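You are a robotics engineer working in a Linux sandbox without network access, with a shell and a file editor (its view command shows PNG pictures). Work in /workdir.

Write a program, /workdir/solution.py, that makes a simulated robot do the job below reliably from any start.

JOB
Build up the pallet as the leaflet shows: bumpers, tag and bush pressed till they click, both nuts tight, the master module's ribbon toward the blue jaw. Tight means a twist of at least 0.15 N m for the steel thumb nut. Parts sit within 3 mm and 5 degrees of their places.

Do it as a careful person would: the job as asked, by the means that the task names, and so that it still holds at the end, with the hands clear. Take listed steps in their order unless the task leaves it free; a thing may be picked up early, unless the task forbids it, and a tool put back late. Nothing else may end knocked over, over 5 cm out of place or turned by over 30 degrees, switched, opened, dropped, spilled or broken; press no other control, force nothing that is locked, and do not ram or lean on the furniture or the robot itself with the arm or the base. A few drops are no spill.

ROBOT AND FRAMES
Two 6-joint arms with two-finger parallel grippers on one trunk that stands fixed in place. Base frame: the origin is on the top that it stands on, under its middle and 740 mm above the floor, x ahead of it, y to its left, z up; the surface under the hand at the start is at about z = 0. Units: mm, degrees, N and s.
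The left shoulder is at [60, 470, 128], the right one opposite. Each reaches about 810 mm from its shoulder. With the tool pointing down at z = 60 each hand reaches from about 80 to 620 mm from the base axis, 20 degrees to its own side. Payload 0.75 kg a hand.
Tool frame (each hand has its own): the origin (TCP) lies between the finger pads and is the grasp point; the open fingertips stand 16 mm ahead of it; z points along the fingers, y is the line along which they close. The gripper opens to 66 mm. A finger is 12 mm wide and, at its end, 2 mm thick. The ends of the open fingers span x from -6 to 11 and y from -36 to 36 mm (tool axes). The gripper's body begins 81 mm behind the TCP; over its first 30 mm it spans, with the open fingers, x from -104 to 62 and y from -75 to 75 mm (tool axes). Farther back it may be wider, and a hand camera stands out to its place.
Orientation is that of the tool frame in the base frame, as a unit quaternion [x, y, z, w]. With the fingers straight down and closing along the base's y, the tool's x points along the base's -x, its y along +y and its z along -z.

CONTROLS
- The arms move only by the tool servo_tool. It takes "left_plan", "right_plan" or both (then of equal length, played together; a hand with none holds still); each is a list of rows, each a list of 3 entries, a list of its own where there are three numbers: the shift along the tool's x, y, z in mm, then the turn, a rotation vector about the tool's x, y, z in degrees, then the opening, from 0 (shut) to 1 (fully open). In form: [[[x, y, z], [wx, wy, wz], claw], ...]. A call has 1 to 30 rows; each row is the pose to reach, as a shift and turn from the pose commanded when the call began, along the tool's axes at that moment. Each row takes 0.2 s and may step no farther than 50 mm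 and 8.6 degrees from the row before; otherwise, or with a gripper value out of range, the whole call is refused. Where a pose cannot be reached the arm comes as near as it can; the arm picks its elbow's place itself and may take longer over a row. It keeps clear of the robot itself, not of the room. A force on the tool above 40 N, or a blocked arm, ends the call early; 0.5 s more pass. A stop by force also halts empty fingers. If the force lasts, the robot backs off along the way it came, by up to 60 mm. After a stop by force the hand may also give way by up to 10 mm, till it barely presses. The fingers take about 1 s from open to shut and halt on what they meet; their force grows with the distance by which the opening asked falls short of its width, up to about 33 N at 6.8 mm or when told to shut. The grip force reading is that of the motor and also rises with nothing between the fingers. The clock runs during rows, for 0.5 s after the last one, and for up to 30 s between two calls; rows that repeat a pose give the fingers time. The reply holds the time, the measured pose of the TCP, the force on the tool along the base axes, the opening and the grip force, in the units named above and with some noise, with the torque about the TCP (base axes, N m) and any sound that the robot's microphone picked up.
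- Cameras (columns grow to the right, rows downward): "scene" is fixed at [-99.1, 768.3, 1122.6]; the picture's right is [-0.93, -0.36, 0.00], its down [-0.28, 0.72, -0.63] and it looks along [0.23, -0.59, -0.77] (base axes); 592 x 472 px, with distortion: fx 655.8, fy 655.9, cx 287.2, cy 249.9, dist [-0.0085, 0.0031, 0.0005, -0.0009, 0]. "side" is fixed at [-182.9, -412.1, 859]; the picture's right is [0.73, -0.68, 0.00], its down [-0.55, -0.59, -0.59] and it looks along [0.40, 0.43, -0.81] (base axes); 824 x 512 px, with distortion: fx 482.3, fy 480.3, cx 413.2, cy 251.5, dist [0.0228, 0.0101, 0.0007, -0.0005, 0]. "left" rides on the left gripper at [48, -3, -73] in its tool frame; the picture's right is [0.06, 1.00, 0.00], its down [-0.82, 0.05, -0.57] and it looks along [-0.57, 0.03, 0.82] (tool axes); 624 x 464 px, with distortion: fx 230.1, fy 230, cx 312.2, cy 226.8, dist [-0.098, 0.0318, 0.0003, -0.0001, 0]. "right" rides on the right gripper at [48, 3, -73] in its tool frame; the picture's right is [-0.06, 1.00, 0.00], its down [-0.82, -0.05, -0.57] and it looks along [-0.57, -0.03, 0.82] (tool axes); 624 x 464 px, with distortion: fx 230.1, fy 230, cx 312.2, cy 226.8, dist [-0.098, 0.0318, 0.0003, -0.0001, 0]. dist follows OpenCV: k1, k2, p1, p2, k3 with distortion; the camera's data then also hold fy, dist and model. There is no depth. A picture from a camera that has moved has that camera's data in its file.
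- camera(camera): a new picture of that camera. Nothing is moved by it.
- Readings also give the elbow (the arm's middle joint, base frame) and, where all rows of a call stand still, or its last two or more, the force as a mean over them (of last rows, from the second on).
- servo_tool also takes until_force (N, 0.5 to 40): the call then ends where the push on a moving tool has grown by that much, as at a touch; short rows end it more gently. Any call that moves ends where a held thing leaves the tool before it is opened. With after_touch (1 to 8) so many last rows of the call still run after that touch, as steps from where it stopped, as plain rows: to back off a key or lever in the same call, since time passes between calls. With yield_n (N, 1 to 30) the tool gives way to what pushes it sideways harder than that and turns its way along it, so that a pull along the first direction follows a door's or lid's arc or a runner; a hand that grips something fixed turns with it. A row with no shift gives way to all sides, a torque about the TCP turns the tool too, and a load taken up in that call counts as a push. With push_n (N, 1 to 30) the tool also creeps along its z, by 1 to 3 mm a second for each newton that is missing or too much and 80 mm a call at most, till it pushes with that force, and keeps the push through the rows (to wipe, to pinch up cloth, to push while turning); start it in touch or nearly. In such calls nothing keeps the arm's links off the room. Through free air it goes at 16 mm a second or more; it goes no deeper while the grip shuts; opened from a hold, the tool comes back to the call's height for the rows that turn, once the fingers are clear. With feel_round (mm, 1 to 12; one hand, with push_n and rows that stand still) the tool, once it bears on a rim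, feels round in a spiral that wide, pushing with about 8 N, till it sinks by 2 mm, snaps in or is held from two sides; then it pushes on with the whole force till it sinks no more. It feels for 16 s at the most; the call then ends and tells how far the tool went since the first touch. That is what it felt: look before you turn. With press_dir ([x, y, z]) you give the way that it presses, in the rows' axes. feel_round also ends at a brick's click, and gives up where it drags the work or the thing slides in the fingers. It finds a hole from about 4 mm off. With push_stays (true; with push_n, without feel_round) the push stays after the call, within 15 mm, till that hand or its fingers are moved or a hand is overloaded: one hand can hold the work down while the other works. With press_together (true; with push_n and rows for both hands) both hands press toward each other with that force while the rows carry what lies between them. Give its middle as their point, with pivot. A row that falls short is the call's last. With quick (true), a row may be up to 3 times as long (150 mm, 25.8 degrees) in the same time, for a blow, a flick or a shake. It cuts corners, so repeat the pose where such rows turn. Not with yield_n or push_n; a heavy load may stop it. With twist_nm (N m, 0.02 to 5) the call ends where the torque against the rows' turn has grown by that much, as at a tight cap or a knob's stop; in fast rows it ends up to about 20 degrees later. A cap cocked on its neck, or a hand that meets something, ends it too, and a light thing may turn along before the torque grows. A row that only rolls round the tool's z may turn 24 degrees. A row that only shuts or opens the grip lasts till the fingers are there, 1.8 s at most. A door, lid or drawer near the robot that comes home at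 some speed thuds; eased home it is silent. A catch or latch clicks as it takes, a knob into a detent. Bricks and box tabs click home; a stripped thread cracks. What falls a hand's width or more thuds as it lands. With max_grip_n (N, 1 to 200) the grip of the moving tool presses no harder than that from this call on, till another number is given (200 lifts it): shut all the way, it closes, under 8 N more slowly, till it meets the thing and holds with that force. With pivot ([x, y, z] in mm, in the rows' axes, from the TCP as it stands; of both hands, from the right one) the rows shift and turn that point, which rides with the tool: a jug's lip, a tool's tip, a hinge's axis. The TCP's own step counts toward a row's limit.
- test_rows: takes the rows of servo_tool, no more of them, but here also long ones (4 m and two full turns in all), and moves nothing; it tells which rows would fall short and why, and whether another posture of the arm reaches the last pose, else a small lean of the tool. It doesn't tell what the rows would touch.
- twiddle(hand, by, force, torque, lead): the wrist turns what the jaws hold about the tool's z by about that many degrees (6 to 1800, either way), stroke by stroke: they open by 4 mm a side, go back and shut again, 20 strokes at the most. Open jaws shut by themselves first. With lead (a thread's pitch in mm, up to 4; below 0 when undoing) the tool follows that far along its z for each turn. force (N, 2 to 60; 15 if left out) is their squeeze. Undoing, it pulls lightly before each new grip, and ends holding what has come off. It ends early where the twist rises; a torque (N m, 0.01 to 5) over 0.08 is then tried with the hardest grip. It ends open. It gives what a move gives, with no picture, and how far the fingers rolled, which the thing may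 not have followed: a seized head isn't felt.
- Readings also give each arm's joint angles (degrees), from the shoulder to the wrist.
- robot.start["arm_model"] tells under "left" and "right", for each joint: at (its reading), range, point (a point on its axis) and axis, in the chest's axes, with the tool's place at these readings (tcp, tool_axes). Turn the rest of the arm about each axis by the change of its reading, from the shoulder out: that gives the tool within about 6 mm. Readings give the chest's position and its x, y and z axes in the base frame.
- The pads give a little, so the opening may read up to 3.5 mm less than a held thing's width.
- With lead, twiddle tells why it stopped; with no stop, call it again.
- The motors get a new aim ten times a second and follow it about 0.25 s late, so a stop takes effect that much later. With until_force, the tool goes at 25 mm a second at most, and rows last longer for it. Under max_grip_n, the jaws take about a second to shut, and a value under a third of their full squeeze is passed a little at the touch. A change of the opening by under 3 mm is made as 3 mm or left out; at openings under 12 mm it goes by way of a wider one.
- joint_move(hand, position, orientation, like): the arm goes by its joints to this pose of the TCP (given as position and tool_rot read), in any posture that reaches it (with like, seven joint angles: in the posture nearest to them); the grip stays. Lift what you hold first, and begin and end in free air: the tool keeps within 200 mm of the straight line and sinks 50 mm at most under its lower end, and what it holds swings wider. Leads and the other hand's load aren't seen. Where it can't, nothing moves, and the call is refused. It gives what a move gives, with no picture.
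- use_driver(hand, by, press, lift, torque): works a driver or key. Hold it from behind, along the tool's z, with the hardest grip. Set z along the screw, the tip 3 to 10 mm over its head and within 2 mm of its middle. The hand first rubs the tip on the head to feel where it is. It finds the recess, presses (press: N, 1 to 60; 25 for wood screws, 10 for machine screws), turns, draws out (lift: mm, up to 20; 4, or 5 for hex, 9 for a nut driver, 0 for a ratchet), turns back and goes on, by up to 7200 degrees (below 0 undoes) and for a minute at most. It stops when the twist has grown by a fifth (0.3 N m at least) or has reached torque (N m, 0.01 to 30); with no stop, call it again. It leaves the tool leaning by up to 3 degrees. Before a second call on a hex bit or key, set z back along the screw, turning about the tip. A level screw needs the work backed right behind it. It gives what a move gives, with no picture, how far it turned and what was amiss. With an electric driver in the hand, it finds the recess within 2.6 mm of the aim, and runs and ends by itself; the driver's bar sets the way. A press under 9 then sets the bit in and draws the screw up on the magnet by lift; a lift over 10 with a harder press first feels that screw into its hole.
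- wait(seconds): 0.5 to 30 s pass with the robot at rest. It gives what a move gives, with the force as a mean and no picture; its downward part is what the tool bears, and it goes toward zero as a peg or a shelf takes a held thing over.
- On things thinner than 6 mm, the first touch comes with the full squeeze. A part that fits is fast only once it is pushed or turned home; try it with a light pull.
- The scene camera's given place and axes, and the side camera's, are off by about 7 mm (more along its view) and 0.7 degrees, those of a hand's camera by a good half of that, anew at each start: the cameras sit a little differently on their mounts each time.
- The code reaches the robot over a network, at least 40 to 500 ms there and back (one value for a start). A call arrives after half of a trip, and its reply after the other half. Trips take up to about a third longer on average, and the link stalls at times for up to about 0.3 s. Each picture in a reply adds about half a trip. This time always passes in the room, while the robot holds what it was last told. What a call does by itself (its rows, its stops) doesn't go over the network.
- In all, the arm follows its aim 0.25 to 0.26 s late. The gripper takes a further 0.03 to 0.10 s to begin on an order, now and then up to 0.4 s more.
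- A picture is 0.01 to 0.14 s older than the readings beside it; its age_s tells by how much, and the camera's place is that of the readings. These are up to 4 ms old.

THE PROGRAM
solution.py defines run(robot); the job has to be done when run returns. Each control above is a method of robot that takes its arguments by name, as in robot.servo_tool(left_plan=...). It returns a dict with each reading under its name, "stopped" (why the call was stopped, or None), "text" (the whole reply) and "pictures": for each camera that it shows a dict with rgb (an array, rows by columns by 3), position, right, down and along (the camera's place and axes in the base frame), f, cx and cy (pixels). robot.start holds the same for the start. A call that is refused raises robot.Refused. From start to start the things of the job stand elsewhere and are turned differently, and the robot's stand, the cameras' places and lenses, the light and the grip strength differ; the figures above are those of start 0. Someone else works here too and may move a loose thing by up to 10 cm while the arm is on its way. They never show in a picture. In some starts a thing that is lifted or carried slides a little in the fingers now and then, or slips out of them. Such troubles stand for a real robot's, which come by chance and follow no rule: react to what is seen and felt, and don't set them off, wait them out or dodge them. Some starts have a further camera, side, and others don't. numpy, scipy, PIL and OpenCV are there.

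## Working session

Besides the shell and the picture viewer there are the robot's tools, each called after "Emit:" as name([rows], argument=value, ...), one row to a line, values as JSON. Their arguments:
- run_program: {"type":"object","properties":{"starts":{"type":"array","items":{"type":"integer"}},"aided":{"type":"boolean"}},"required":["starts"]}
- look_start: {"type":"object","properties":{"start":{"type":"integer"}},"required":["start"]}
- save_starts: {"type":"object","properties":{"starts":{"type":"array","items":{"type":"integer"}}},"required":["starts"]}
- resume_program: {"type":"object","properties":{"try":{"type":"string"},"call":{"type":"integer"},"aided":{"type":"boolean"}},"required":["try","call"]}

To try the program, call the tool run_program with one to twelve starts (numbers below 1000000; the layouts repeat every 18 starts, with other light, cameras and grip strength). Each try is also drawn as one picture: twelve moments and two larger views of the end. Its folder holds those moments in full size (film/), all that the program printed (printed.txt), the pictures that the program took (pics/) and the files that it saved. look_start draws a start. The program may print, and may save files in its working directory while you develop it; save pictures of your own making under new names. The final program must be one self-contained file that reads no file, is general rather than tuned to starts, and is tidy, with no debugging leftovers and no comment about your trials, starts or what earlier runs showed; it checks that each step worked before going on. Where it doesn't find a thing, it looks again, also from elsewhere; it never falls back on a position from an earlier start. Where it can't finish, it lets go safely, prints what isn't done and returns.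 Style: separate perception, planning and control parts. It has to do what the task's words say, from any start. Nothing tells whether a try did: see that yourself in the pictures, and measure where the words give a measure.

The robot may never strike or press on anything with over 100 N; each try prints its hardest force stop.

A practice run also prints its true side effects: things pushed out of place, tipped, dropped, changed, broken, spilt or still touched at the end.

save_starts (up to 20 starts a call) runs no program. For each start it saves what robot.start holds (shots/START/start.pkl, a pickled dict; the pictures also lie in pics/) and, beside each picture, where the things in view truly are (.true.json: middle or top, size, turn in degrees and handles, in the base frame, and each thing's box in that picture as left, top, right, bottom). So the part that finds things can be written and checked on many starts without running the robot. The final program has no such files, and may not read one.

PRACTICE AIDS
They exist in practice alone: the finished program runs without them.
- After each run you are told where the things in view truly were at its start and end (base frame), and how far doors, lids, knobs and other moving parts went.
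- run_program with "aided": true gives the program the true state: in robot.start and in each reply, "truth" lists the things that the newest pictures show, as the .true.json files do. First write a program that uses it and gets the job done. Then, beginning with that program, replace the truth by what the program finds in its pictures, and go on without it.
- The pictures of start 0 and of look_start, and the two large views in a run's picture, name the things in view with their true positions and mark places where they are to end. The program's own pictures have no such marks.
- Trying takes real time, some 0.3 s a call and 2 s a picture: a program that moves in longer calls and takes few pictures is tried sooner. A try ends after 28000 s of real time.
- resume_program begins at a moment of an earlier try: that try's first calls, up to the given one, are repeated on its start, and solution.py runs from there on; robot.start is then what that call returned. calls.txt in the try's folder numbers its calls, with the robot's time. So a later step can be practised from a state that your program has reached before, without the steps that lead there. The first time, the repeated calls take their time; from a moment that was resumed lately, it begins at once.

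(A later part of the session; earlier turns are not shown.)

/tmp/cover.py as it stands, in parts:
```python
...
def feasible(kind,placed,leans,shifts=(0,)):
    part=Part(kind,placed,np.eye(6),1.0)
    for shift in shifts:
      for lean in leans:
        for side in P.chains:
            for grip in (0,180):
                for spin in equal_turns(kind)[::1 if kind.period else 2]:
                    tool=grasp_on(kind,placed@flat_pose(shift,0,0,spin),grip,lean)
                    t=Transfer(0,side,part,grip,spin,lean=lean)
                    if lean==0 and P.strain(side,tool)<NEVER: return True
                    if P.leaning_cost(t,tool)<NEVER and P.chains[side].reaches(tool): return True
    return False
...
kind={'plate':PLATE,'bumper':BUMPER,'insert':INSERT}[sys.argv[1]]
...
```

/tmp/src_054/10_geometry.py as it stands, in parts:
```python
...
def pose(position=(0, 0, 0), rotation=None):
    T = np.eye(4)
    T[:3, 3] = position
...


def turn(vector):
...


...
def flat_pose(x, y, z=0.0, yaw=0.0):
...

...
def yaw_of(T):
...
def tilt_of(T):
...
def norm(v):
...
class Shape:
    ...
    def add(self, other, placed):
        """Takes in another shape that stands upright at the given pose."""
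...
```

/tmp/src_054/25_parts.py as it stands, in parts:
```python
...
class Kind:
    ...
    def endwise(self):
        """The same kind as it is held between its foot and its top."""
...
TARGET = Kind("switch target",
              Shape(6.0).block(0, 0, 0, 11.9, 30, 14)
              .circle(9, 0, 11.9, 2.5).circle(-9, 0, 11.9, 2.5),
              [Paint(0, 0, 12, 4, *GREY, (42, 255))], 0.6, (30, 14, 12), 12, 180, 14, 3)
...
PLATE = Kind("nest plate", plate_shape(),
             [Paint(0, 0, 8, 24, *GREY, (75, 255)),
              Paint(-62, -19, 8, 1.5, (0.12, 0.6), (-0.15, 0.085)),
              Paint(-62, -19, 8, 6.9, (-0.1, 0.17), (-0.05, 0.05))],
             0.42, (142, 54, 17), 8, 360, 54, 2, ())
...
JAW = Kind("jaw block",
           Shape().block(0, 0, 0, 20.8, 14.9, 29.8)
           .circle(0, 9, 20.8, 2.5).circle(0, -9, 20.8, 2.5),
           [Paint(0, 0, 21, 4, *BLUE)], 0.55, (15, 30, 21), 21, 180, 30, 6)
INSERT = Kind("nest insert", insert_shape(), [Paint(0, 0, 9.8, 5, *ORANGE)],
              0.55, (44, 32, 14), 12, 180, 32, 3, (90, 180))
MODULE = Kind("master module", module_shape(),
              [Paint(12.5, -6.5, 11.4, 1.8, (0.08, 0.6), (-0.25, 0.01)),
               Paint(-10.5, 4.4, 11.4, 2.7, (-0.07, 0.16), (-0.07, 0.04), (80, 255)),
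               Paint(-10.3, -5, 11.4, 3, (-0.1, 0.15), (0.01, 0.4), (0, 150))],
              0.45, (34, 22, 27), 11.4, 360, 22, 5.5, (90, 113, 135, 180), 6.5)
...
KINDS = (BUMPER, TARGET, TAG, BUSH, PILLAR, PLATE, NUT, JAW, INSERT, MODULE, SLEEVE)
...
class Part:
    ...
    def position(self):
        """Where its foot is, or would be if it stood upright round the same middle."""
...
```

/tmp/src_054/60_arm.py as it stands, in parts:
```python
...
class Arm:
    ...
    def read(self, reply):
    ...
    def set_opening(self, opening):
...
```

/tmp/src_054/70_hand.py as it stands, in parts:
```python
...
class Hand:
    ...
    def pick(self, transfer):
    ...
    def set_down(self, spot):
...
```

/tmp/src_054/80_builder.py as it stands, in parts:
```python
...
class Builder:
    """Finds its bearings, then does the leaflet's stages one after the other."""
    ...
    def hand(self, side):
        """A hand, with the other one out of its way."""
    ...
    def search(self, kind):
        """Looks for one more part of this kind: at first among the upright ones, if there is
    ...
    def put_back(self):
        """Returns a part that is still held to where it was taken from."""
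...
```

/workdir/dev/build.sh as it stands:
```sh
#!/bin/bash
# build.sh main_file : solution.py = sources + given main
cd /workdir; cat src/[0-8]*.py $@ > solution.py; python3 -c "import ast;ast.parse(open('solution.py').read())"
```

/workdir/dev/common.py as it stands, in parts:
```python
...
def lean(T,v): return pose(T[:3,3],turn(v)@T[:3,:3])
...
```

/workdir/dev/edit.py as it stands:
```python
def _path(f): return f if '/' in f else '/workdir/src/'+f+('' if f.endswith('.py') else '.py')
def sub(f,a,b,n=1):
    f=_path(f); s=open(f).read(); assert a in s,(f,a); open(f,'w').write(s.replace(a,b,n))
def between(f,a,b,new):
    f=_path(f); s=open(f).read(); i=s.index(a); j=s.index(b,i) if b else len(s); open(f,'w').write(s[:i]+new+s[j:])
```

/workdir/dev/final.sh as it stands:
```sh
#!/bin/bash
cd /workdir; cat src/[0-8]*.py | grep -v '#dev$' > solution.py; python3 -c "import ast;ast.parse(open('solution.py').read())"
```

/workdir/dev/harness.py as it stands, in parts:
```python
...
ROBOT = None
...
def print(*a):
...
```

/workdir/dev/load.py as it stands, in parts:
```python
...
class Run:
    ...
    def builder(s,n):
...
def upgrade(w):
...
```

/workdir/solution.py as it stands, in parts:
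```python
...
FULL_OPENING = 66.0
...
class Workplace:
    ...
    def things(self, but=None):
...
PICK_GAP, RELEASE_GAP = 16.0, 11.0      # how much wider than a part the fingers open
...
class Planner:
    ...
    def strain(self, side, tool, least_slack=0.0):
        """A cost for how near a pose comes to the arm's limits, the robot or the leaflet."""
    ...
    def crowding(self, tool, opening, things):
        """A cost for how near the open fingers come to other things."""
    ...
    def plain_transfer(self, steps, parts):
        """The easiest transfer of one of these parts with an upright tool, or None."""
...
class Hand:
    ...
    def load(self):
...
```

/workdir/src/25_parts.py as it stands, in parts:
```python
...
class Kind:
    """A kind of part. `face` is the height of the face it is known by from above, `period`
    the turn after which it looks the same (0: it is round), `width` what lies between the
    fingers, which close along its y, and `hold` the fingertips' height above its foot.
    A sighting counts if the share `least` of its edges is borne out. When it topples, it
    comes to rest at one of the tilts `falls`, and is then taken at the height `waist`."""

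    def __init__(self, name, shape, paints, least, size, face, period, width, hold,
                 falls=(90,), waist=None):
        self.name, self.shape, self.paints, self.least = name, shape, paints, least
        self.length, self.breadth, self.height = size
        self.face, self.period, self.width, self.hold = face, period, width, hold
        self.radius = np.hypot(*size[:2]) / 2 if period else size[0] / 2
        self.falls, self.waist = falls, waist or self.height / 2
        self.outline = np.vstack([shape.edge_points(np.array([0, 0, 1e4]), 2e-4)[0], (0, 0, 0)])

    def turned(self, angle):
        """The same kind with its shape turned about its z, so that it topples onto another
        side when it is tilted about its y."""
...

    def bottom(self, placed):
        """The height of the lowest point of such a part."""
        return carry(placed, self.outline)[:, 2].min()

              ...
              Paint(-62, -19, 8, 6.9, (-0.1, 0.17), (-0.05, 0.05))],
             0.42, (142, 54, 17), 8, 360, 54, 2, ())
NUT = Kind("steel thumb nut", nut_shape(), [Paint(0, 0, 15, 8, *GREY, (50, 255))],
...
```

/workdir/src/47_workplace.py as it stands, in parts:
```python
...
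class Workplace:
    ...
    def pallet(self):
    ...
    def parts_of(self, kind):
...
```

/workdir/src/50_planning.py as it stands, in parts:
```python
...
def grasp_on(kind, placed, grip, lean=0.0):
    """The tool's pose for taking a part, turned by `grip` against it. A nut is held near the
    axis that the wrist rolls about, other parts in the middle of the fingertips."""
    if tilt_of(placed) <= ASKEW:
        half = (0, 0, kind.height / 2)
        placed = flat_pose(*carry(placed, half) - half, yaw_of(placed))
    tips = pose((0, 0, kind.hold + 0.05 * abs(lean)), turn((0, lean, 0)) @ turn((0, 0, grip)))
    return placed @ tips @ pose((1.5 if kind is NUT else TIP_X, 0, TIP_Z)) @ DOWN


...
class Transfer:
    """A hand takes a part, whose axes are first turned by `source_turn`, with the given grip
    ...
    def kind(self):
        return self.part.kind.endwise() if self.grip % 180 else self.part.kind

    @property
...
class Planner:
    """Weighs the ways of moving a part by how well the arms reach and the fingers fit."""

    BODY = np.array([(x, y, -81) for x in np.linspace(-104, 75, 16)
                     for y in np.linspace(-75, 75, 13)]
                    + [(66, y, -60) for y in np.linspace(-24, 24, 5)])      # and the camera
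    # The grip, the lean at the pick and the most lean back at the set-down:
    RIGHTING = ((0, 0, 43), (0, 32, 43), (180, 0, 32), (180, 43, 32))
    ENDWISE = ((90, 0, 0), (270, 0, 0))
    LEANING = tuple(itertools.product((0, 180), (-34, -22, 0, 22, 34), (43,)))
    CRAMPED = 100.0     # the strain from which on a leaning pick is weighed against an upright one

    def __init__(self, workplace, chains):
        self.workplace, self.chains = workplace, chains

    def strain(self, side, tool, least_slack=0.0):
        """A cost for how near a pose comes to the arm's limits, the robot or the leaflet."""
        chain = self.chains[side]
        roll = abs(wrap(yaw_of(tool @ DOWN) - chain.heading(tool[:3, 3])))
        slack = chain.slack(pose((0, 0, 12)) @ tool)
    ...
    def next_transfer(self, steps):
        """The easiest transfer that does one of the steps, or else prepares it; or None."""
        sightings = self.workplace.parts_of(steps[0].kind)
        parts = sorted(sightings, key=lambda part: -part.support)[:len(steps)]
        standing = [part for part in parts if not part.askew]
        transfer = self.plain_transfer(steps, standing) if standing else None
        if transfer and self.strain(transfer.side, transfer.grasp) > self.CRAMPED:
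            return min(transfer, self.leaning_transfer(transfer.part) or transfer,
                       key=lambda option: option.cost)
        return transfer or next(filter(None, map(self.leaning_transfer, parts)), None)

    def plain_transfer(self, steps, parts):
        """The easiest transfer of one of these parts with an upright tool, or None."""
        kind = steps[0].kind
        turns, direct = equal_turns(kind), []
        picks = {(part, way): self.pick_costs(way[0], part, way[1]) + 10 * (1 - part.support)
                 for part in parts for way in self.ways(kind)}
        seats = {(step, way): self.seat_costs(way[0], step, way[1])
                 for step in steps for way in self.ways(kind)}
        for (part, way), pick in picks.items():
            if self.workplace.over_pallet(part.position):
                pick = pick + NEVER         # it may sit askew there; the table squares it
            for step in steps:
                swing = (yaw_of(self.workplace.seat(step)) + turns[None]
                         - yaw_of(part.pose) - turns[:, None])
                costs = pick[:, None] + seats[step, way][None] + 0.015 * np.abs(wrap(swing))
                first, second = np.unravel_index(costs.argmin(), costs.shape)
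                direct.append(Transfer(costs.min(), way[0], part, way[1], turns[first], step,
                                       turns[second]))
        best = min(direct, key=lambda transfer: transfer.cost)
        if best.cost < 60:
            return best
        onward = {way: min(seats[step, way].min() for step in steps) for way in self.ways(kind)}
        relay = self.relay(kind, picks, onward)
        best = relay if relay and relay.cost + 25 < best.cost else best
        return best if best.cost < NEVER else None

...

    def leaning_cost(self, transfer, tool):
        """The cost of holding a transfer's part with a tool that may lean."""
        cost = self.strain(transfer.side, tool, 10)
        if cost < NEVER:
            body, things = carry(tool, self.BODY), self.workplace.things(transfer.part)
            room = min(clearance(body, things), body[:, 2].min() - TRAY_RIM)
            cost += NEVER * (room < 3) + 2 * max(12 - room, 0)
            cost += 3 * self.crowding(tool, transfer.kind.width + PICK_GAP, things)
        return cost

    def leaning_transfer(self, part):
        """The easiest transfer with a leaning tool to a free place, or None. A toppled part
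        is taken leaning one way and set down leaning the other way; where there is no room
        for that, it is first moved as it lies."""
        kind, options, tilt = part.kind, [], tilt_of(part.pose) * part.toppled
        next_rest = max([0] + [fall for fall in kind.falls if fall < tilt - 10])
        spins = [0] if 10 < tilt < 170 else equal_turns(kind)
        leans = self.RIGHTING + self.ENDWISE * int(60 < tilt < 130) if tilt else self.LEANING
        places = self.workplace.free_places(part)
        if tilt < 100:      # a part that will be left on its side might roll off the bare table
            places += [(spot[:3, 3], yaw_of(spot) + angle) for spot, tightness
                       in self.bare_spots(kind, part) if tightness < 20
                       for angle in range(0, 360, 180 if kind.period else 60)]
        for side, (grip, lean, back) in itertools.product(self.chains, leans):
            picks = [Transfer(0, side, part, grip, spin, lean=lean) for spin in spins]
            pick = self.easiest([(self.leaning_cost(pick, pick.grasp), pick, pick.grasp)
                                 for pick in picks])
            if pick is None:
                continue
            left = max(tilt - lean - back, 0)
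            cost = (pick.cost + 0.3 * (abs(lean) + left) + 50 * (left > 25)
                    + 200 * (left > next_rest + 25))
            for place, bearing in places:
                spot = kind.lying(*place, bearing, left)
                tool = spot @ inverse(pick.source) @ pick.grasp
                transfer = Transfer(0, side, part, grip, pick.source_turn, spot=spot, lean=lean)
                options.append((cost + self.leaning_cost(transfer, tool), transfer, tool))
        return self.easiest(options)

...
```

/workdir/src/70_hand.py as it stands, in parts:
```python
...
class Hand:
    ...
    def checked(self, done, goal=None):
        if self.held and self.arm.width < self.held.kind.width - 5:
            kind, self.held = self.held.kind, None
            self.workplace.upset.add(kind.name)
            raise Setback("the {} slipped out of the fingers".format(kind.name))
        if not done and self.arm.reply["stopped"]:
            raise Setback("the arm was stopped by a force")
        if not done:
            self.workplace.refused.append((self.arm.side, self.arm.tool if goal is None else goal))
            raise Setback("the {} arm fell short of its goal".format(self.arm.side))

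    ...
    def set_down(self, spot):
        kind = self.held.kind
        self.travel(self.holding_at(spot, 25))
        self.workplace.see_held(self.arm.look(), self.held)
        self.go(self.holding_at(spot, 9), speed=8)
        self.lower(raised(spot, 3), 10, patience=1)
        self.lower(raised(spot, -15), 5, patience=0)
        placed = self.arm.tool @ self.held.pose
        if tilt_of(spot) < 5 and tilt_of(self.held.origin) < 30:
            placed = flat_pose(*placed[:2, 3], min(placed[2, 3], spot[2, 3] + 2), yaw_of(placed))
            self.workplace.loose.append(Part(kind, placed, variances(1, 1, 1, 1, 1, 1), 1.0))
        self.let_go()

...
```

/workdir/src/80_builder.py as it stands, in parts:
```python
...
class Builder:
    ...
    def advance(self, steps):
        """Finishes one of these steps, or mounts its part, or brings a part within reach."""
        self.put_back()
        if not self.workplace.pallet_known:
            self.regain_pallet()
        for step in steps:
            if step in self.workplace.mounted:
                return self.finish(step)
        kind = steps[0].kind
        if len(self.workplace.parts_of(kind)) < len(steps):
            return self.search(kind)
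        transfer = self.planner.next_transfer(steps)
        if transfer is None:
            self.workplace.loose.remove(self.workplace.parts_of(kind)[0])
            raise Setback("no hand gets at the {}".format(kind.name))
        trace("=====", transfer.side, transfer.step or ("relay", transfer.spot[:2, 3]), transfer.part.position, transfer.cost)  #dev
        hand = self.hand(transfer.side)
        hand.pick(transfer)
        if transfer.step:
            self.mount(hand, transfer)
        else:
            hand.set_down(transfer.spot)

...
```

```bash
cd /workdir; python3 - <<'E'
exec(open('dev/edit.py').read())
sub('25_parts','''    comes to rest at one of the tilts `falls`, and is then taken at the height `waist`."""

    def __init__(self, name, shape, paints, least, size, face, period, width, hold,
                 falls=(90,), waist=None):
''','''    comes to rest at one of the tilts `falls`, and is then taken at the height `waist`.
    If it is too long to be held crosswise, `pins` is the width, hold and x of a pair of pins."""

    def __init__(self, name, shape, paints, least, size, face, period, width, hold,
                 falls=(90,), waist=None, pins=None):
''')
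sub('25_parts','''        self.falls, self.waist = falls, waist or self.height / 2
''','''        self.falls, self.waist, self.pins = falls, waist or self.height / 2, pins
        self.hold_x = 0.0
''')
sub('25_parts','''    def bottom(self, placed):''','''    def crosswise(self):
        """The same kind as it is held with the fingers closing along its x."""
        other = copy.copy(self)
        other.width, other.hold, other.hold_x = self.pins or (self.length, self.hold, 0.0)
        return other

    def bottom(self, placed):''')
sub('25_parts','''             0.42, (142, 54, 17), 8, 360, 54, 2, ())''','''             0.42, (142, 54, 17), 8, 360, 54, 2, (), pins=(24, 9.5, -11.75))''')
sub('50_planning','''    tips = pose((0, 0, kind.hold + 0.05 * abs(lean)), turn((0, lean, 0)) @ turn((0, 0, grip)))
''','''    tips = pose((kind.hold_x, 0, kind.hold + 0.05 * abs(lean)),
                turn((0, 0, grip)) @ turn((0, lean, 0)))
''')
sub('50_planning','''        return self.part.kind.endwise() if self.grip % 180 else self.part.kind
''','''        if self.grip % 180 == 0:
            return self.part.kind
        return self.part.kind.endwise() if self.part.toppled else self.part.kind.crosswise()
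''')
sub('50_planning','''    LEANING = tuple(itertools.product((0, 180), (-34, -22, 0, 22, 34), (43,)))
''','''    LEANING = tuple(itertools.product((0, 180), (-34, -22, -11, 0, 11, 22, 34), (43,)))
    CROSSWISE = tuple((grip + 90, lean, back) for grip, lean, back in LEANING)
''')
sub('50_planning','''        leans = self.RIGHTING + self.ENDWISE * int(60 < tilt < 130) if tilt else self.LEANING
''','''        leans = (self.RIGHTING + self.ENDWISE * int(60 < tilt < 130) if tilt
                 else self.LEANING + self.CROSSWISE * int(kind.period > 0))
''')
sub('50_planning','''                    + 200 * (left > next_rest + 25))
''','''                    + 200 * (left > next_rest + 25) + 40 * ((grip, lean, back) in self.CROSSWISE))
''')
sub('70_hand','''        if tilt_of(spot) < 5 and tilt_of(self.held.origin) < 30:
''','''        if kind in KINDS and tilt_of(spot) < 5 and tilt_of(self.held.origin) < 30:
''')
E
awk 'length>100 && !/#dev/' src/*.py
python3 - <<'E'
s=open('/tmp/cover.py').read()
s=s.replace('''for grip in (0,180):
                for spin''','''for grip in (0,180,90,270):
                for spin''').replace("tool=grasp_on(kind,placed@flat_pose(shift,0,0,spin),grip,lean)\n","").replace("                                        t=Transfer(0,side,part,grip,spin,lean=lean)","                    t=Transfer(0,side,part,grip,spin,lean=lean); tool=t.grasp").replace("if lean==0 and","if lean==0 and grip%180==0 and")
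open('/tmp/cover.py','w').write(s)
E
(python3 /tmp/cover.py plate "[('fine',(0,11,-11,22,-22,34,-34),(0,))]" > /tmp/c1.txt &
python3 /tmp/cover.py insert "[('fine',(0,11,-11,22,-22,34,-34),(0,))]" > /tmp/c2.txt; wait); tail -n 10 /tmp/c1.txt /tmp/c2.txt
```

```text
==> /tmp/c1.txt <==
 160  .   .   .   .   .   .   .   .   .   .   .   .   .   .   .   .   .   .   .  
 140  .   .   .   .   .   .   .   .   .   .   .   .   .   .   .   .   .   .   .  
 120  .   .   .   .   .   .   .   .   .   .   .   .   .   .   .   .   .   .   .  
 100  .   .   .   .   .   .   .   .   .   .   .   .   .   .   .   .   .   .   .  
  80  .   .   .   .   .   .   .   .               .   .   .   .   .   .   .   .  
  60  .   .   .   .   .   .   .                       .   .   .   .   .   .   .  
  40  .   .   .   .   .  1/1                             1/2  .   .   .   .   .  
  20  .   .   .   .  1/2                                     1/3  .   .   .   .  
   0  .   .   .   .   .                                      1/2  .   .   .   .  
5 697

==> /tmp/c2.txt <==
 160  .   .   .   .   .   .   .   .   .   .   .   .   .   .   .   .   .   .   .  
 140  .   .   .   .   .   .   .   .   .   .   .   .   .   .   .   .   .   .   .  
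 120  .   .   .   .   .   .   .   .   .   .   .   .   .   .   .   .   .   .   .  
 100  .   .   .   .   .   .   .   .   .   .   .   .   .   .   .   .   .   .   .  
  80  .   .   .   .   .   .   .   .   .   .   .   .   .   .   .   .   .   .   .  
  60  .   .   .   .   .   .  2/6  .                   .   .   .   .   .   .   .  
  40  .   .   .   .   .  2/6                          .  2/6  .   .   .   .   .  
  20  .   .   .   .  2/6 4/5                             4/5 2/6  .   .   .   .  
   0  .   .   .   .   .  3/3                             2/3 2/6  .   .   .   .  
25 859
```

```bash
cd /workdir; python3 - <<'E'
exec(open('dev/edit.py').read())
sub('50_planning','+ 40 * ((grip, lean, back) in self.CROSSWISE))','+ 99 * ((grip, lean, back) in self.CROSSWISE))')
E
cat > /tmp/exp.py <<'E'

def true_of(kind):
    return [(np.array(t['centre']), t['yaw'], t['tilt']) for t in ROBOT.truth if t['name'] == kind.name]
def test_build(b):
    w, P = b.workplace, b.planner
    odd = int(w.pallet[1, 3] > -20)
    plan = [(PLATE, (92, 25, 105)), (INSERT, (75, -45, 60)), (MODULE, (85, -10, 85)), (JAW, (60, -65, 40)), (TARGET, (80, -30, 70))] if odd else \
           [(PLATE, (80, 50, 122)), (INSERT, (90, 0, 90)), (MODULE, (60, -65, 40)), (JAW, (82, -20, 75)), (PLATE, (86, 128, 101))]
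    for kind, (x, y, yaw) in plan:
      try:
        step = [s for st in b.stages for s in st if s.kind is kind][0]
        if not w.parts_of(kind): b.search(kind)
        part = w.parts_of(kind)[0]
        w.free_places = lambda part: [(np.array([x, y, 0.0]), yaw + f) for f in (0, 180)]
        P.bare_spots = lambda *a: []
        t = P.leaning_transfer(part)
        del w.free_places, P.bare_spots
        if t is None: print('cannot place', kind.name); continue
        print('place', kind.name, t.side, t.grip, t.lean, round(t.cost))
        h = b.hand(t.side); h.pick(t); print('  width', h.arm.width); h.set_down(t.spot)
        w.loose = [p for p in w.loose if p.kind.name != kind.name]
        for _ in range(8):
          try:
            if not w.parts_of(kind): b.search(kind); print('  found', [(p.position.round(), round(yaw_of(p.pose))) for p in w.parts_of(kind)], true_of(kind)); continue
            part = w.parts_of(kind)[0]
            if norm(part.position[:2]) > 145 and _ > 1: break
            saved = dict(w.mounted)
            for s in (step.host, step.host and step.host.host):
                if s: w.mounted[s] = s.seat
            t = P.next_transfer([step]); w.mounted = saved
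            if t is None: print('  NO TRANSFER'); break
            if t.step: print('  direct'); t = P.leaning_transfer(part)
            print('  fetch', t.side, t.grip, t.lean, round(t.cost), t.spot[:2, 3].round())
            h = b.hand(t.side); h.pick(t); print('  width', h.arm.width); h.set_down(t.spot)
          except Setback as e: print('  setback', e); b.put_back()
      except Setback as e: print('setback', e); b.put_back()
Builder.build = test_build
E
dev/build.sh dev/harness.py /tmp/exp.py
```

```text
(no output)
```

Emit:
run_program(starts=[300021,300020], aided=true)

```text
start 300021: the program ran to its end; ended at 470 s after 291 calls; force stops 0; side effects: none; picture: runs/060_start300021/film.png
truly, at the start (base frame, mm): switch target middle [249.0, -308.0, 10.0], turned 19.0 degrees; spacer pillar middle [197.0, 246.0, 14.0], turned -69.0 degrees; spacer pillar middle [301.0, -465.0, 14.0], turned -71.0 degrees; nest plate middle [281.0, 204.0, 13.0], turned -69.0 degrees; nest insert middle [317.0, -301.0, 11.0], turned -71.0 degrees; jaw block middle [339.0, -367.0, 15.0], turned -71.0 degrees; master module middle [361.0, -431.0, 18.0], turned 109.0 degrees; lens sleeve middle [244.0, 125.0, 16.0], turned -69.0 degrees; corner bumper middle [136.0, 223.0, 11.0], turned -69.0 degrees; corner bumper middle [240.0, -485.0, 11.0], turned -71.0 degrees; corner bumper middle [157.0, 169.0, 11.0], turned -69.0 degrees; corner bumper middle [221.0, -430.0, 11.0], turned -71.0 degrees; steel thumb nut middle [219.0, 190.0, 12.0], turned -69.0 degrees; steel thumb nut middle [282.0, -408.0, 12.0], turned -71.0 degrees; data tag middle [179.0, 111.0, 11.0], turned -69.0 degrees; sleeve bush middle [201.0, -372.0, 11.0], turned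 -71.0 degrees
truly, at the end (base frame, mm): switch target middle [249.0, -308.0, 10.0], turned 19.0 degrees; spacer pillar middle [197.0, 246.0, 14.0], turned -69.0 degrees; spacer pillar middle [301.0, -465.0, 14.0], turned -71.0 degrees; nest plate middle [281.0, 204.0, 13.0], turned -69.0 degrees; nest insert middle [149.0, -81.0, 7.0], turned 136.0 degrees; jaw block middle [331.0, 25.0, 11.0], turned -165.0 degrees; master module middle [283.0, 15.0, 14.0], turned -120.0 degrees; lens sleeve middle [244.0, 125.0, 16.0], turned -69.0 degrees; corner bumper middle [136.0, 223.0, 11.0], turned -69.0 degrees; corner bumper middle [240.0, -485.0, 11.0], turned -71.0 degrees; corner bumper middle [157.0, 169.0, 11.0], turned -69.0 degrees; corner bumper middle [221.0, -430.0, 11.0], turned -71.0 degrees; steel thumb nut middle [219.0, 190.0, 12.0], turned -69.0 degrees; steel thumb nut middle [282.0, -408.0, 12.0], turned -71.0 degrees; data tag middle [180.0, 111.0, 11.0], turned -69.0 degrees; sleeve bush middle [201.0, -372.0, 11.0], turned -71.0 degrees
place nest plate left 270 22 113
  width 23.0
  found [(array([81., 49.,  0.]), 122)] [(array([79., 49.,  9.]), 122.0, 0)]
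  fetch left 270 22 113 [281. 205.]
  width 23.0
  found [(array([282., 204.,   4.]), -70)] [(array([282., 203.,  13.]), -69.0, 0)]
place nest insert right 90 11 143
  width 43.2
  found [(array([91.,  2.,  0.]), 90)] [(array([88.,  0.,  7.]), -90.0, 0)]
  fetch right 90 22 114 [150. -80.]
  width 43.2
  found [(array([151., -79.,   1.]), 135)] [(array([149., -81.,   7.]), 136.0, 0)]
place master module right 270 22 152
  width 32.9
  found [(array([ 59., -65.,   3.]), 39)] [(array([ 57., -66.,  14.]), 40.0, 0)]
  fetch right 270 22 115 [286.  16.]
  setback the master module isn't where it was seen
  found [(array([ 59., -65.,   3.]), 39)] [(array([ 57., -66.,  14.]), 40.0, 0)]
  fetch right 90 -34 122 [286.  16.]
  width 32.9
  found [(array([286.,  17.,   4.]), -121)] [(array([283.,  15.,  14.]), -120.0, 0)]
place jaw block right 90 22 161
  width 13.9
  found [(array([ 81., -17.,  -2.]), 75)] [(array([ 79., -20.,  11.]), -105.0, 0)]
  fetch right 90 22 120 [334.  24.]
  width 13.9
  found [(array([334.,  26.,   1.]), 15)] [(array([331.,  25.,  11.]), -165.0, 0)]
place nest plate left 0 -11 40
  width 53.4
  found [(array([ 88., 127.,   0.]), -79)] [(array([ 86., 127.,   9.]), -78.0, 0)]
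  fetch left 0 -11 37 [281. 205.]
  width 53.4
Not done: corner bumper at (-66, -66), corner bumper at (-66, 66), corner bumper at (66, -66), corner bumper at (66, 66), switch target at (26, -58), data tag at (-26, -58), sleeve bush at (0, 58), spacer pillar at (-58, 0), spacer pillar at (58, 0), nest plate at (0, 0), steel thumb nut at (-58, 0), steel thumb nut at (58, 0), nest insert at (-11.75, 0), jaw block at (19.25, 0), master module at (-11.75, 0), lens sleeve at (0, 58)

start 300020: the program ran to its end; ended at 551 s after 297 calls; force stops 0; side effects: none; picture: runs/060_start300020/film.png
truly, at the start (base frame, mm): switch target middle [255.0, -123.0, 10.0], turned -31.0 degrees; spacer pillar middle [277.0, 466.0, 14.0], turned -97.0 degrees; spacer pillar middle [171.0, -265.0, 14.0], turned -121.0 degrees; nest plate middle [330.0, 389.0, 13.0], turned -97.0 degrees; nest insert middle [305.0, -170.0, 11.0], turned -121.0 degrees; jaw block middle [269.0, -230.0, 15.0], turned -121.0 degrees; master module middle [235.0, -288.0, 18.0], turned 59.0 degrees; lens sleeve middle [260.0, 337.0, 16.0], turned -97.0 degrees; corner bumper middle [212.0, 474.0, 11.0], turned -97.0 degrees; corner bumper middle [115.0, -232.0, 11.0], turned -121.0 degrees; corner bumper middle [205.0, 417.0, 11.0], turned -97.0 degrees; corner bumper middle [145.0, -182.0, 11.0], turned -121.0 degrees; steel thumb nut middle [269.0, 406.0, 12.0], turned -97.0 degrees; steel thumb nut middle [202.0, -213.0, 12.0], turned -121.0 degrees; data tag middle [197.0, 355.0, 11.0], turned -97.0 degrees; sleeve bush middle [176.0, -129.0, 11.0], turned -121.0 degrees
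truly, at the end (base frame, mm): switch target middle [255.0, -16.0, 6.0], turned 120.0 degrees; spacer pillar middle [277.0, 466.0, 14.0], turned -97.0 degrees; spacer pillar middle [171.0, -265.0, 14.0], turned -121.0 degrees; nest plate middle [107.0, 103.0, 9.0], turned -45.0 degrees; nest insert middle [306.0, -170.0, 11.0], turned -121.0 degrees; jaw block middle [270.0, -230.0, 15.0], turned -121.0 degrees; master module middle [236.0, -287.0, 18.0], turned 59.0 degrees; lens sleeve middle [260.0, 337.0, 16.0], turned -97.0 degrees; corner bumper middle [212.0, 474.0, 11.0], turned -97.0 degrees; corner bumper middle [115.0, -232.0, 11.0], turned -121.0 degrees; corner bumper middle [205.0, 417.0, 11.0], turned -97.0 degrees; corner bumper middle [145.0, -182.0, 11.0], turned -121.0 degrees; steel thumb nut middle [269.0, 406.0, 12.0], turned -97.0 degrees; steel thumb nut middle [202.0, -213.0, 12.0], turned -121.0 degrees; data tag middle [197.0, 355.0, 11.0], turned -97.0 degrees; sleeve bush middle [176.0, -129.0, 11.0], turned -121.0 degrees
place nest plate left 90 11 131
  width 23.1
  found [(array([91., 25., -3.]), -75)] [(array([90., 24.,  9.]), -75.0, 0)]
  fetch left 90 22 113 [110. 104.]
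  width 23.0
  found [(array([109., 104.,  -2.]), -45)] [(array([107., 103.,   9.]), -45.0, 0)]
place nest insert right 90 22 114
  width 43.2
  found [(array([ 76., -45.,   1.]), 60)] [(array([ 73., -45.,   7.]), 59.0, 0)]
  fetch right 90 22 113 [ 307. -169.]
  width 43.2
  found [(array([ 308., -172.,    4.]), 60)] [(array([ 306., -170.,   11.]), -121.0, 0)]
place master module right 90 22 113
  width 32.9
  found [(array([88., -9.,  3.]), -95)] [(array([85., -9., 14.]), -96.0, 0)]
  fetch right 90 22 113 [ 238. -286.]
  width 32.9
  found [(array([ 239., -288.,    3.]), 60)] [(array([ 236., -287.,   18.]), 59.0, 0)]
place jaw block right 90 22 112
  width 13.9
  found [(array([ 62., -64.,   1.]), 39)] [(array([ 59., -64.,  11.]), 39.0, 0)]
  fetch right 90 22 112 [ 272. -229.]
  width 13.9
  found [(array([ 273., -231.,    3.]), 60)] [(array([ 270., -230.,   15.]), -121.0, 0)]
place switch target right 90 22 115
  width 28.9
  found [(array([ 82., -30.,   0.]), 70)] [(array([ 79., -30.,   6.]), -111.0, 0)]
  fetch right 90 22 114 [254. -16.]
  width 28.9
  found [(array([257., -17.,   1.]), 120)] [(array([255., -16.,   6.]), 120.0, 0)]
Not done: corner bumper at (-66, -66), corner bumper at (-66, 66), corner bumper at (66, -66), corner bumper at (66, 66), switch target at (26, -58), data tag at (-26, -58), sleeve bush at (0, 58), spacer pillar at (-58, 0), spacer pillar at (58, 0), nest plate at (0, 0), steel thumb nut at (-58, 0), steel thumb nut at (58, 0), nest insert at (-11.75, 0), jaw block at (19.25, 0), master module at (-11.75, 0), lens sleeve at (0, 58)
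```

```bash
cd /workdir; dev/final.sh; cp solution.py dev/final_061a.py; cat > /tmp/t.py <<'E'
exec(open('/workdir/dev/load.py').read())
runs=sorted(os.path.basename(os.path.dirname(f)) for f in glob.glob('/workdir/runs/05[0-37]*/states.pkl'))[int(sys.argv[1])::2]
vals=[]
for d in runs:
    R=Run(d)
    for k in sorted(R.states):
        if not any(n==k and '=====' in l and 'finish' not in l for n,l in R.lines): continue
        b=R.builder(k+1); upgrade(b.workplace); w=b.workplace; P=b.planner
        stage=[s for s in b.stages if not b.done.issuperset(s)][0]; steps=[s for s in stage if s not in b.done]
        parts=[p for p in sorted(w.parts_of(steps[0].kind),key=lambda p:-p.support)[:len(steps)] if not p.askew]
        if not parts: continue
        t=P.plain_transfer(steps,parts)
        if not t: continue
        s=P.strain(t.side,t.grasp); c=3*P.crowding(t.grasp,min(t.kind.width+PICK_GAP,FULL_OPENING),w.things(t.part))
        vals.append(s+c)
        if s+c>55: print(d,k,t.kind.name,t.part.position.round(),round(s),round(c),flush=True)
print(len(vals),np.percentile(vals,[50,90,99]))
E
(timeout 550 python3 /tmp/t.py 0 > /tmp/c1.txt 2>&1 & timeout 550 python3 /tmp/t.py 1 > /tmp/c2.txt 2>&1; wait); cat /tmp/c1.txt /tmp/c2.txt; grep -n "^def clearance" -A14 src/*.py | cut -d- -f3-
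```

```text
051_start168 832 nest insert [ 316. -116.    4.] 84 0
051_start168 860 nest insert [ 316. -116.    5.] 84 0
051_start168 888 nest insert [ 316. -116.    4.] 124 0
051_start168 916 nest insert [ 316. -116.    4.] 124 0
051_start168 944 nest insert [ 316. -116.    4.] 164 0
051_start168 972 nest insert [ 316. -116.    4.] 164 0
051_start168 1000 nest insert [ 316. -117.    4.] 204 0
502 [ 3.04  5.12 84.49]
050_start157 160 corner bumper [389. -45.   1.] 100 0
471 [ 3.    4.37 24.12]
src/10_geometry.py:225:def clearance(points, things, within=320):
    """About how far the nearest point lies outside the (shape, pose) pairs round about."""
    points = np.asarray(points, float)
    middle = points.mean(0)
    return min([shape.clearance(carry(inverse(placed), points)).min() for shape, placed in things
                if norm((placed[:3, 3] - middle)[:2]) < within] + [99.0])


class Chain:
    """The six moving joints of an arm."""

    JOINTS = [0, 1, 3, 4, 5, 6]
    REACH = 599.0       # from the shoulder to the wrist, with the elbow still a little bent

    def __init__(self, model, chest):
```

```bash
cd /workdir; python3 - <<'E'
exec(open('dev/edit.py').read())
between('50_planning','''        if transfer and self.strain(transfer.side''','''    def plain_transfer''','''        if transfer is None:
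            return next(filter(None, map(self.leaning_transfer, parts)), None)
        cramp = self.holding_cost(transfer, transfer.grasp, 0)
        other = self.leaning_transfer(transfer.part) if cramp > self.CRAMPED else None
        return other if other and other.cost < cramp else transfer

''')
sub('50_planning','''    def leaning_cost(self, transfer, tool):
        """The cost of holding a transfer's part with a tool that may lean."""
        cost = self.strain(transfer.side, tool, 10)
''','''    def holding_cost(self, transfer, tool, least_slack=10.0):
        """The cost of holding a transfer's part with a tool that may lean."""
        cost = self.strain(transfer.side, tool, least_slack)
''')
sub('50_planning','self.leaning_cost(','self.holding_cost(',9)
sub('50_planning','''    CRAMPED = 100.0     # the strain from which on a leaning pick is weighed against an upright one
''','''    CRAMPED = 100.0     # the cost of a plain pick from which on other grasps are weighed
''')
sub('50_planning','''        """The easiest transfer with a leaning tool to a free place, or None. A toppled part
        is taken leaning one way and set down leaning the other way; where there is no room
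        for that, it is first moved as it lies."""
''','''        """The easiest transfer with a leaning or crosswise tool to a free place, or None.
        A toppled part is taken leaning one way and set down leaning the other way; where
        there is no room for that, it is first moved as it lies."""
''')
sub('70_hand','''            self.workplace.upset.add(kind.name)
            self.arm.set_opening(opening)
''','''            self.workplace.upset.add(kind.name)
            self.workplace.refused.append((self.arm.side, transfer.grasp))
            self.arm.set_opening(opening)
''')
s=open('/tmp/exp.py').read()
i=s.index("    plan = "); j=s.index("    for kind, (x")
s=s[:i]+'''    px, py = w.pallet[:2, 3]; a = yaw_of(w.pallet)
    def at(dx, dy, yaw):
        R = turn((0, 0, a + 90))[:2, :2]; p = R @ (dx, dy) + (px, py); return (p[0], p[1], yaw + a + 90)
    plan = [(PLATE, at(-111, 10, 90)), (INSERT, at(-100, -30, 90)), (MODULE, at(-95, -20, 90)), (JAW, at(-99, -40, 90)), (TARGET, at(91, -30, 90))]
'''+s[j:]
s=s.replace("if norm(part.position[:2]) > 145 and _ > 1: break","if norm(part.position[:2] - (x, y)) > 25 and _ > 1: break").replace("if t.step: print('  direct'); t = P.leaning_transfer(part)","print('  cramp', P.holding_cost(P.plain_transfer([step], [part]), P.plain_transfer([step], [part]).grasp, 0) if not step.host else '')\n            if t.step: print('  direct'); t = P.leaning_transfer(part)")
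open('/tmp/exp2.py','w').write(s)
E
awk 'length>100 && !/#dev/' src/*.py; sed -n '/def leaning_transfer/,/def easiest/p' src/50_planning.py; dev/build.sh dev/harness.py /tmp/exp2.py
```

```text
    def leaning_transfer(self, part):
        """The easiest transfer with a leaning or crosswise tool to a free place, or None.
        A toppled part is taken leaning one way and set down leaning the other way; where
        there is no room for that, it is first moved as it lies."""
        kind, options, tilt = part.kind, [], tilt_of(part.pose) * part.toppled
        next_rest = max([0] + [fall for fall in kind.falls if fall < tilt - 10])
        spins = [0] if 10 < tilt < 170 else equal_turns(kind)
        leans = (self.RIGHTING + self.ENDWISE * int(60 < tilt < 130) if tilt
                 else self.LEANING + self.CROSSWISE * int(kind.period > 0))
        places = self.workplace.free_places(part)
        if tilt < 100:      # a part that will be left on its side might roll off the bare table
            places += [(spot[:3, 3], yaw_of(spot) + angle) for spot, tightness
                       in self.bare_spots(kind, part) if tightness < 20
                       for angle in range(0, 360, 180 if kind.period else 60)]
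        for side, (grip, lean, back) in itertools.product(self.chains, leans):
            picks = [Transfer(0, side, part, grip, spin, lean=lean) for spin in spins]
            pick = self.easiest([(self.holding_cost(pick, pick.grasp), pick, pick.grasp)
                                 for pick in picks])
            if pick is None:
                continue
            left = max(tilt - lean - back, 0)
            cost = (pick.cost + 0.3 * (abs(lean) + left) + 50 * (left > 25)
                    + 200 * (left > next_rest + 25) + 99 * ((grip, lean, back) in self.CROSSWISE))
            for place, bearing in places:
                spot = kind.lying(*place, bearing, left)
                tool = spot @ inverse(pick.source) @ pick.grasp
                transfer = Transfer(0, side, part, grip, pick.source_turn, spot=spot, lean=lean)
                options.append((cost + self.holding_cost(transfer, tool), transfer, tool))
        return self.easiest(options)

    def easiest(self, options):
```

Emit:
run_program(starts=[300024,300029], aided=true)

```text
start 300024: the program ran to its end; ended at 525 s after 270 calls; force stops 0; side effects: none; picture: runs/061_start300024/film.png
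truly, at the start (base frame, mm): switch target middle [201.0, -188.0, 10.0], turned 17.0 degrees; spacer pillar middle [269.0, 376.0, 14.0], turned -70.0 degrees; spacer pillar middle [249.0, -346.0, 14.0], turned -73.0 degrees; nest plate middle [352.0, 332.0, 13.0], turned -70.0 degrees; nest insert middle [269.0, -182.0, 11.0], turned -73.0 degrees; jaw block middle [290.0, -249.0, 15.0], turned -73.0 degrees; master module middle [310.0, -313.0, 18.0], turned 107.0 degrees; lens sleeve middle [313.0, 254.0, 16.0], turned -70.0 degrees; corner bumper middle [208.0, 354.0, 11.0], turned -70.0 degrees; corner bumper middle [187.0, -365.0, 11.0], turned -73.0 degrees; corner bumper middle [227.0, 299.0, 11.0], turned -70.0 degrees; corner bumper middle [170.0, -309.0, 11.0], turned -73.0 degrees; steel thumb nut middle [289.0, 320.0, 12.0], turned -70.0 degrees; steel thumb nut middle [232.0, -288.0, 12.0], turned -73.0 degrees; data tag middle [248.0, 241.0, 11.0], turned -70.0 degrees; sleeve bush middle [152.0, -250.0, 11.0], turned -73.0 degrees
truly, at the end (base frame, mm): switch target middle [201.0, -188.0, 10.0], turned 17.0 degrees; spacer pillar middle [269.0, 376.0, 14.0], turned -70.0 degrees; spacer pillar middle [250.0, -345.0, 14.0], turned -73.0 degrees; nest plate middle [351.0, 332.0, 13.0], turned -70.0 degrees; nest insert middle [269.0, -182.0, 11.0], turned -73.0 degrees; jaw block middle [290.0, -250.0, 15.0], turned -73.0 degrees; master module middle [309.0, -313.0, 18.0], turned 107.0 degrees; lens sleeve middle [313.0, 254.0, 16.0], turned -70.0 degrees; corner bumper middle [208.0, 354.0, 11.0], turned -70.0 degrees; corner bumper middle [187.0, -365.0, 11.0], turned -73.0 degrees; corner bumper middle [227.0, 299.0, 11.0], turned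 -70.0 degrees; corner bumper middle [170.0, -309.0, 11.0], turned -73.0 degrees; steel thumb nut middle [289.0, 320.0, 12.0], turned -70.0 degrees; steel thumb nut middle [232.0, -288.0, 12.0], turned -73.0 degrees; data tag middle [248.0, 241.0, 11.0], turned -70.0 degrees; sleeve bush middle [152.0, -250.0, 11.0], turned -73.0 degrees
place nest plate left 270 0 107
  width 23.0
  found [(array([164.,  11.,   0.]), -91)] [(array([165.,  10.,   9.]), -90.0, 0)]
  cramp 211.6715188840333
  fetch left 270 0 107 [358. 330.]
  width 23.0
  found [(array([357., 331.,   3.]), -72)] [(array([351., 332.,  13.]), -70.0, 0)]
place nest insert right 90 0 107
  width 43.2
  found [(array([175., -29.,   0.]), 89)] [(array([176., -28.,   7.]), -90.0, 0)]
  cramp 
  fetch right 90 0 107 [ 265. -184.]
  width 43.2
  found [(array([ 265., -184.,    3.]), 106)] [(array([ 269., -182.,   11.]), -73.0, 0)]
place master module right 270 0 107
  width 32.6
  found [(array([177., -20.,   3.]), -92)] [(array([179., -20.,  14.]), -90.0, 0)]
  cramp 
  fetch right 270 0 107 [ 303. -315.]
  width 33.0
  found [(array([ 302., -315.,    7.]), 107)] [(array([ 309., -313.,   18.]), 107.0, 0)]
place jaw block right 90 0 107
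  width 13.8
  found [(array([175., -39.,   0.]), 89)] [(array([177., -39.,  11.]), 90.0, 0)]
  cramp 
  fetch right 90 0 107 [ 285. -251.]
  width 13.8
  found [(array([ 285., -252.,    4.]), 106)] [(array([ 289., -250.,   15.]), -73.0, 0)]
place switch target right 270 -11 117
  width 28.8
  found [(array([366., -32.,   0.]), 89)] [(array([368., -29.,   6.]), 90.0, 0)]
  cramp 180.56683545122831
  fetch right 90 -11 113 [ 197. -188.]
  width 28.8
  found [(array([ 197., -189.,    2.]), 16)] [(array([ 201., -188.,   10.]), 17.0, 0)]
Not done: corner bumper at (-66, -66), corner bumper at (-66, 66), corner bumper at (66, -66), corner bumper at (66, 66), switch target at (26, -58), data tag at (-26, -58), sleeve bush at (0, 58), spacer pillar at (-58, 0), spacer pillar at (58, 0), nest plate at (0, 0), steel thumb nut at (-58, 0), steel thumb nut at (58, 0), nest insert at (-11.75, 0), jaw block at (19.25, 0), master module at (-11.75, 0), lens sleeve at (0, 58)

start 300029: the program ran to its end; ended at 495 s after 275 calls; force stops 0; side effects: none; picture: runs/061_start300029/film.png
truly, at the start (base frame, mm): switch target middle [260.0, -208.0, 10.0], turned 23.0 degrees; spacer pillar middle [267.0, 385.0, 14.0], turned -92.0 degrees; spacer pillar middle [324.0, -360.0, 14.0], turned -67.0 degrees; nest plate middle [327.0, 312.0, 13.0], turned -92.0 degrees; nest insert middle [328.0, -196.0, 11.0], turned -67.0 degrees; jaw block middle [355.0, -261.0, 15.0], turned -67.0 degrees; master module middle [381.0, -322.0, 18.0], turned 113.0 degrees; lens sleeve middle [262.0, 255.0, 16.0], turned -92.0 degrees; corner bumper middle [202.0, 387.0, 11.0], turned -92.0 degrees; corner bumper middle [264.0, -386.0, 11.0], turned -67.0 degrees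; corner bumper middle [200.0, 329.0, 11.0], turned -92.0 degrees; corner bumper middle [242.0, -332.0, 11.0], turned -67.0 degrees; steel thumb nut middle [265.0, 325.0, 12.0], turned -92.0 degrees; steel thumb nut middle [301.0, -305.0, 12.0], turned -67.0 degrees; data tag middle [197.0, 267.0, 11.0], turned -92.0 degrees; sleeve bush middle [218.0, -275.0, 11.0], turned -67.0 degrees
truly, at the end (base frame, mm): switch target middle [260.0, -208.0, 10.0], turned 22.0 degrees; spacer pillar middle [267.0, 385.0, 14.0], turned -92.0 degrees; spacer pillar middle [324.0, -360.0, 14.0], turned -67.0 degrees; nest plate middle [328.0, 312.0, 13.0], turned -92.0 degrees; nest insert middle [328.0, -196.0, 11.0], turned -67.0 degrees; jaw block middle [149.0, -71.0, 11.0], turned -60.0 degrees; master module middle [381.0, -322.0, 18.0], turned 113.0 degrees; lens sleeve middle [262.0, 255.0, 16.0], turned -92.0 degrees; corner bumper middle [202.0, 387.0, 11.0], turned -92.0 degrees; corner bumper middle [264.0, -386.0, 11.0], turned -67.0 degrees; corner bumper middle [200.0, 329.0, 11.0], turned -92.0 degrees; corner bumper middle [242.0, -332.0, 11.0], turned -67.0 degrees; steel thumb nut middle [265.0, 325.0, 12.0], turned -92.0 degrees; steel thumb nut middle [301.0, -305.0, 12.0], turned -67.0 degrees; data tag middle [197.0, 267.0, 11.0], turned -92.0 degrees; sleeve bush middle [218.0, -275.0, 11.0], turned -67.0 degrees
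place nest plate left 90 0 107
  width 22.9
  found [(array([165.,  10.,  -0.]), -89)] [(array([164.,  12.,   9.]), -90.0, 0)]
  cramp 231.11414079035296
  fetch left 90 0 107 [324. 313.]
  width 22.9
  found [(array([325., 313.,   5.]), -92)] [(array([328., 312.,  13.]), -92.0, 0)]
place nest insert right 90 0 108
  width 42.9
  found [(array([177., -31.,   2.]), 90)] [(array([176., -31.,   7.]), 90.0, 0)]
  cramp 
  fetch right 90 0 108 [ 329. -196.]
  width 42.9
  found [(array([ 330., -196.,    4.]), 113)] [(array([ 328., -196.,   11.]), -67.0, 0)]
place master module right 270 0 110
  width 32.9
  found [(array([179., -21.,   4.]), -91)] [(array([180., -20.,  14.]), -90.0, 0)]
  cramp 
  fetch right 270 0 107 [ 382. -322.]
  width 32.9
  found [(array([ 382., -322.,    6.]), 114)] [(array([ 381., -322.,   18.]), 113.0, 0)]
place jaw block right 90 -11 110
  width 13.7
  found [(array([177., -41.,   1.]), 90)] [(array([176., -41.,  11.]), -90.0, 0)]
  cramp 
  fetch right 90 0 108 [150. -72.]
  width 13.7
  found [(array([149., -71.,   0.]), 120)] [(array([149., -71.,  11.]), -60.0, 0)]
place switch target right 270 -11 119
  width 28.9
  found [(array([367., -29.,   1.]), 91)] [(array([367., -29.,   6.]), 90.0, 0)]
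  cramp 154.04985660936606
  fetch right 90 -11 118 [ 261. -208.]
  width 28.9
  found [(array([ 262., -209.,    3.]), 23)] [(array([ 260., -208.,   10.]), 22.0, 0)]
Not done: corner bumper at (-66, -66), corner bumper at (-66, 66), corner bumper at (66, -66), corner bumper at (66, 66), switch target at (26, -58), data tag at (-26, -58), sleeve bush at (0, 58), spacer pillar at (-58, 0), spacer pillar at (58, 0), nest plate at (0, 0), steel thumb nut at (-58, 0), steel thumb nut at (58, 0), nest insert at (-11.75, 0), jaw block at (19.25, 0), master module at (-11.75, 0), lens sleeve at (0, 58)
```

```bash
cd /workdir; dev/final.sh; cp solution.py dev/final_062.py; md5sum solution.py; grep -c "trace\|checkpoint" solution.py
```

```text
54a4163f66f1388b3847a56258a81d59  solution.py
0
```

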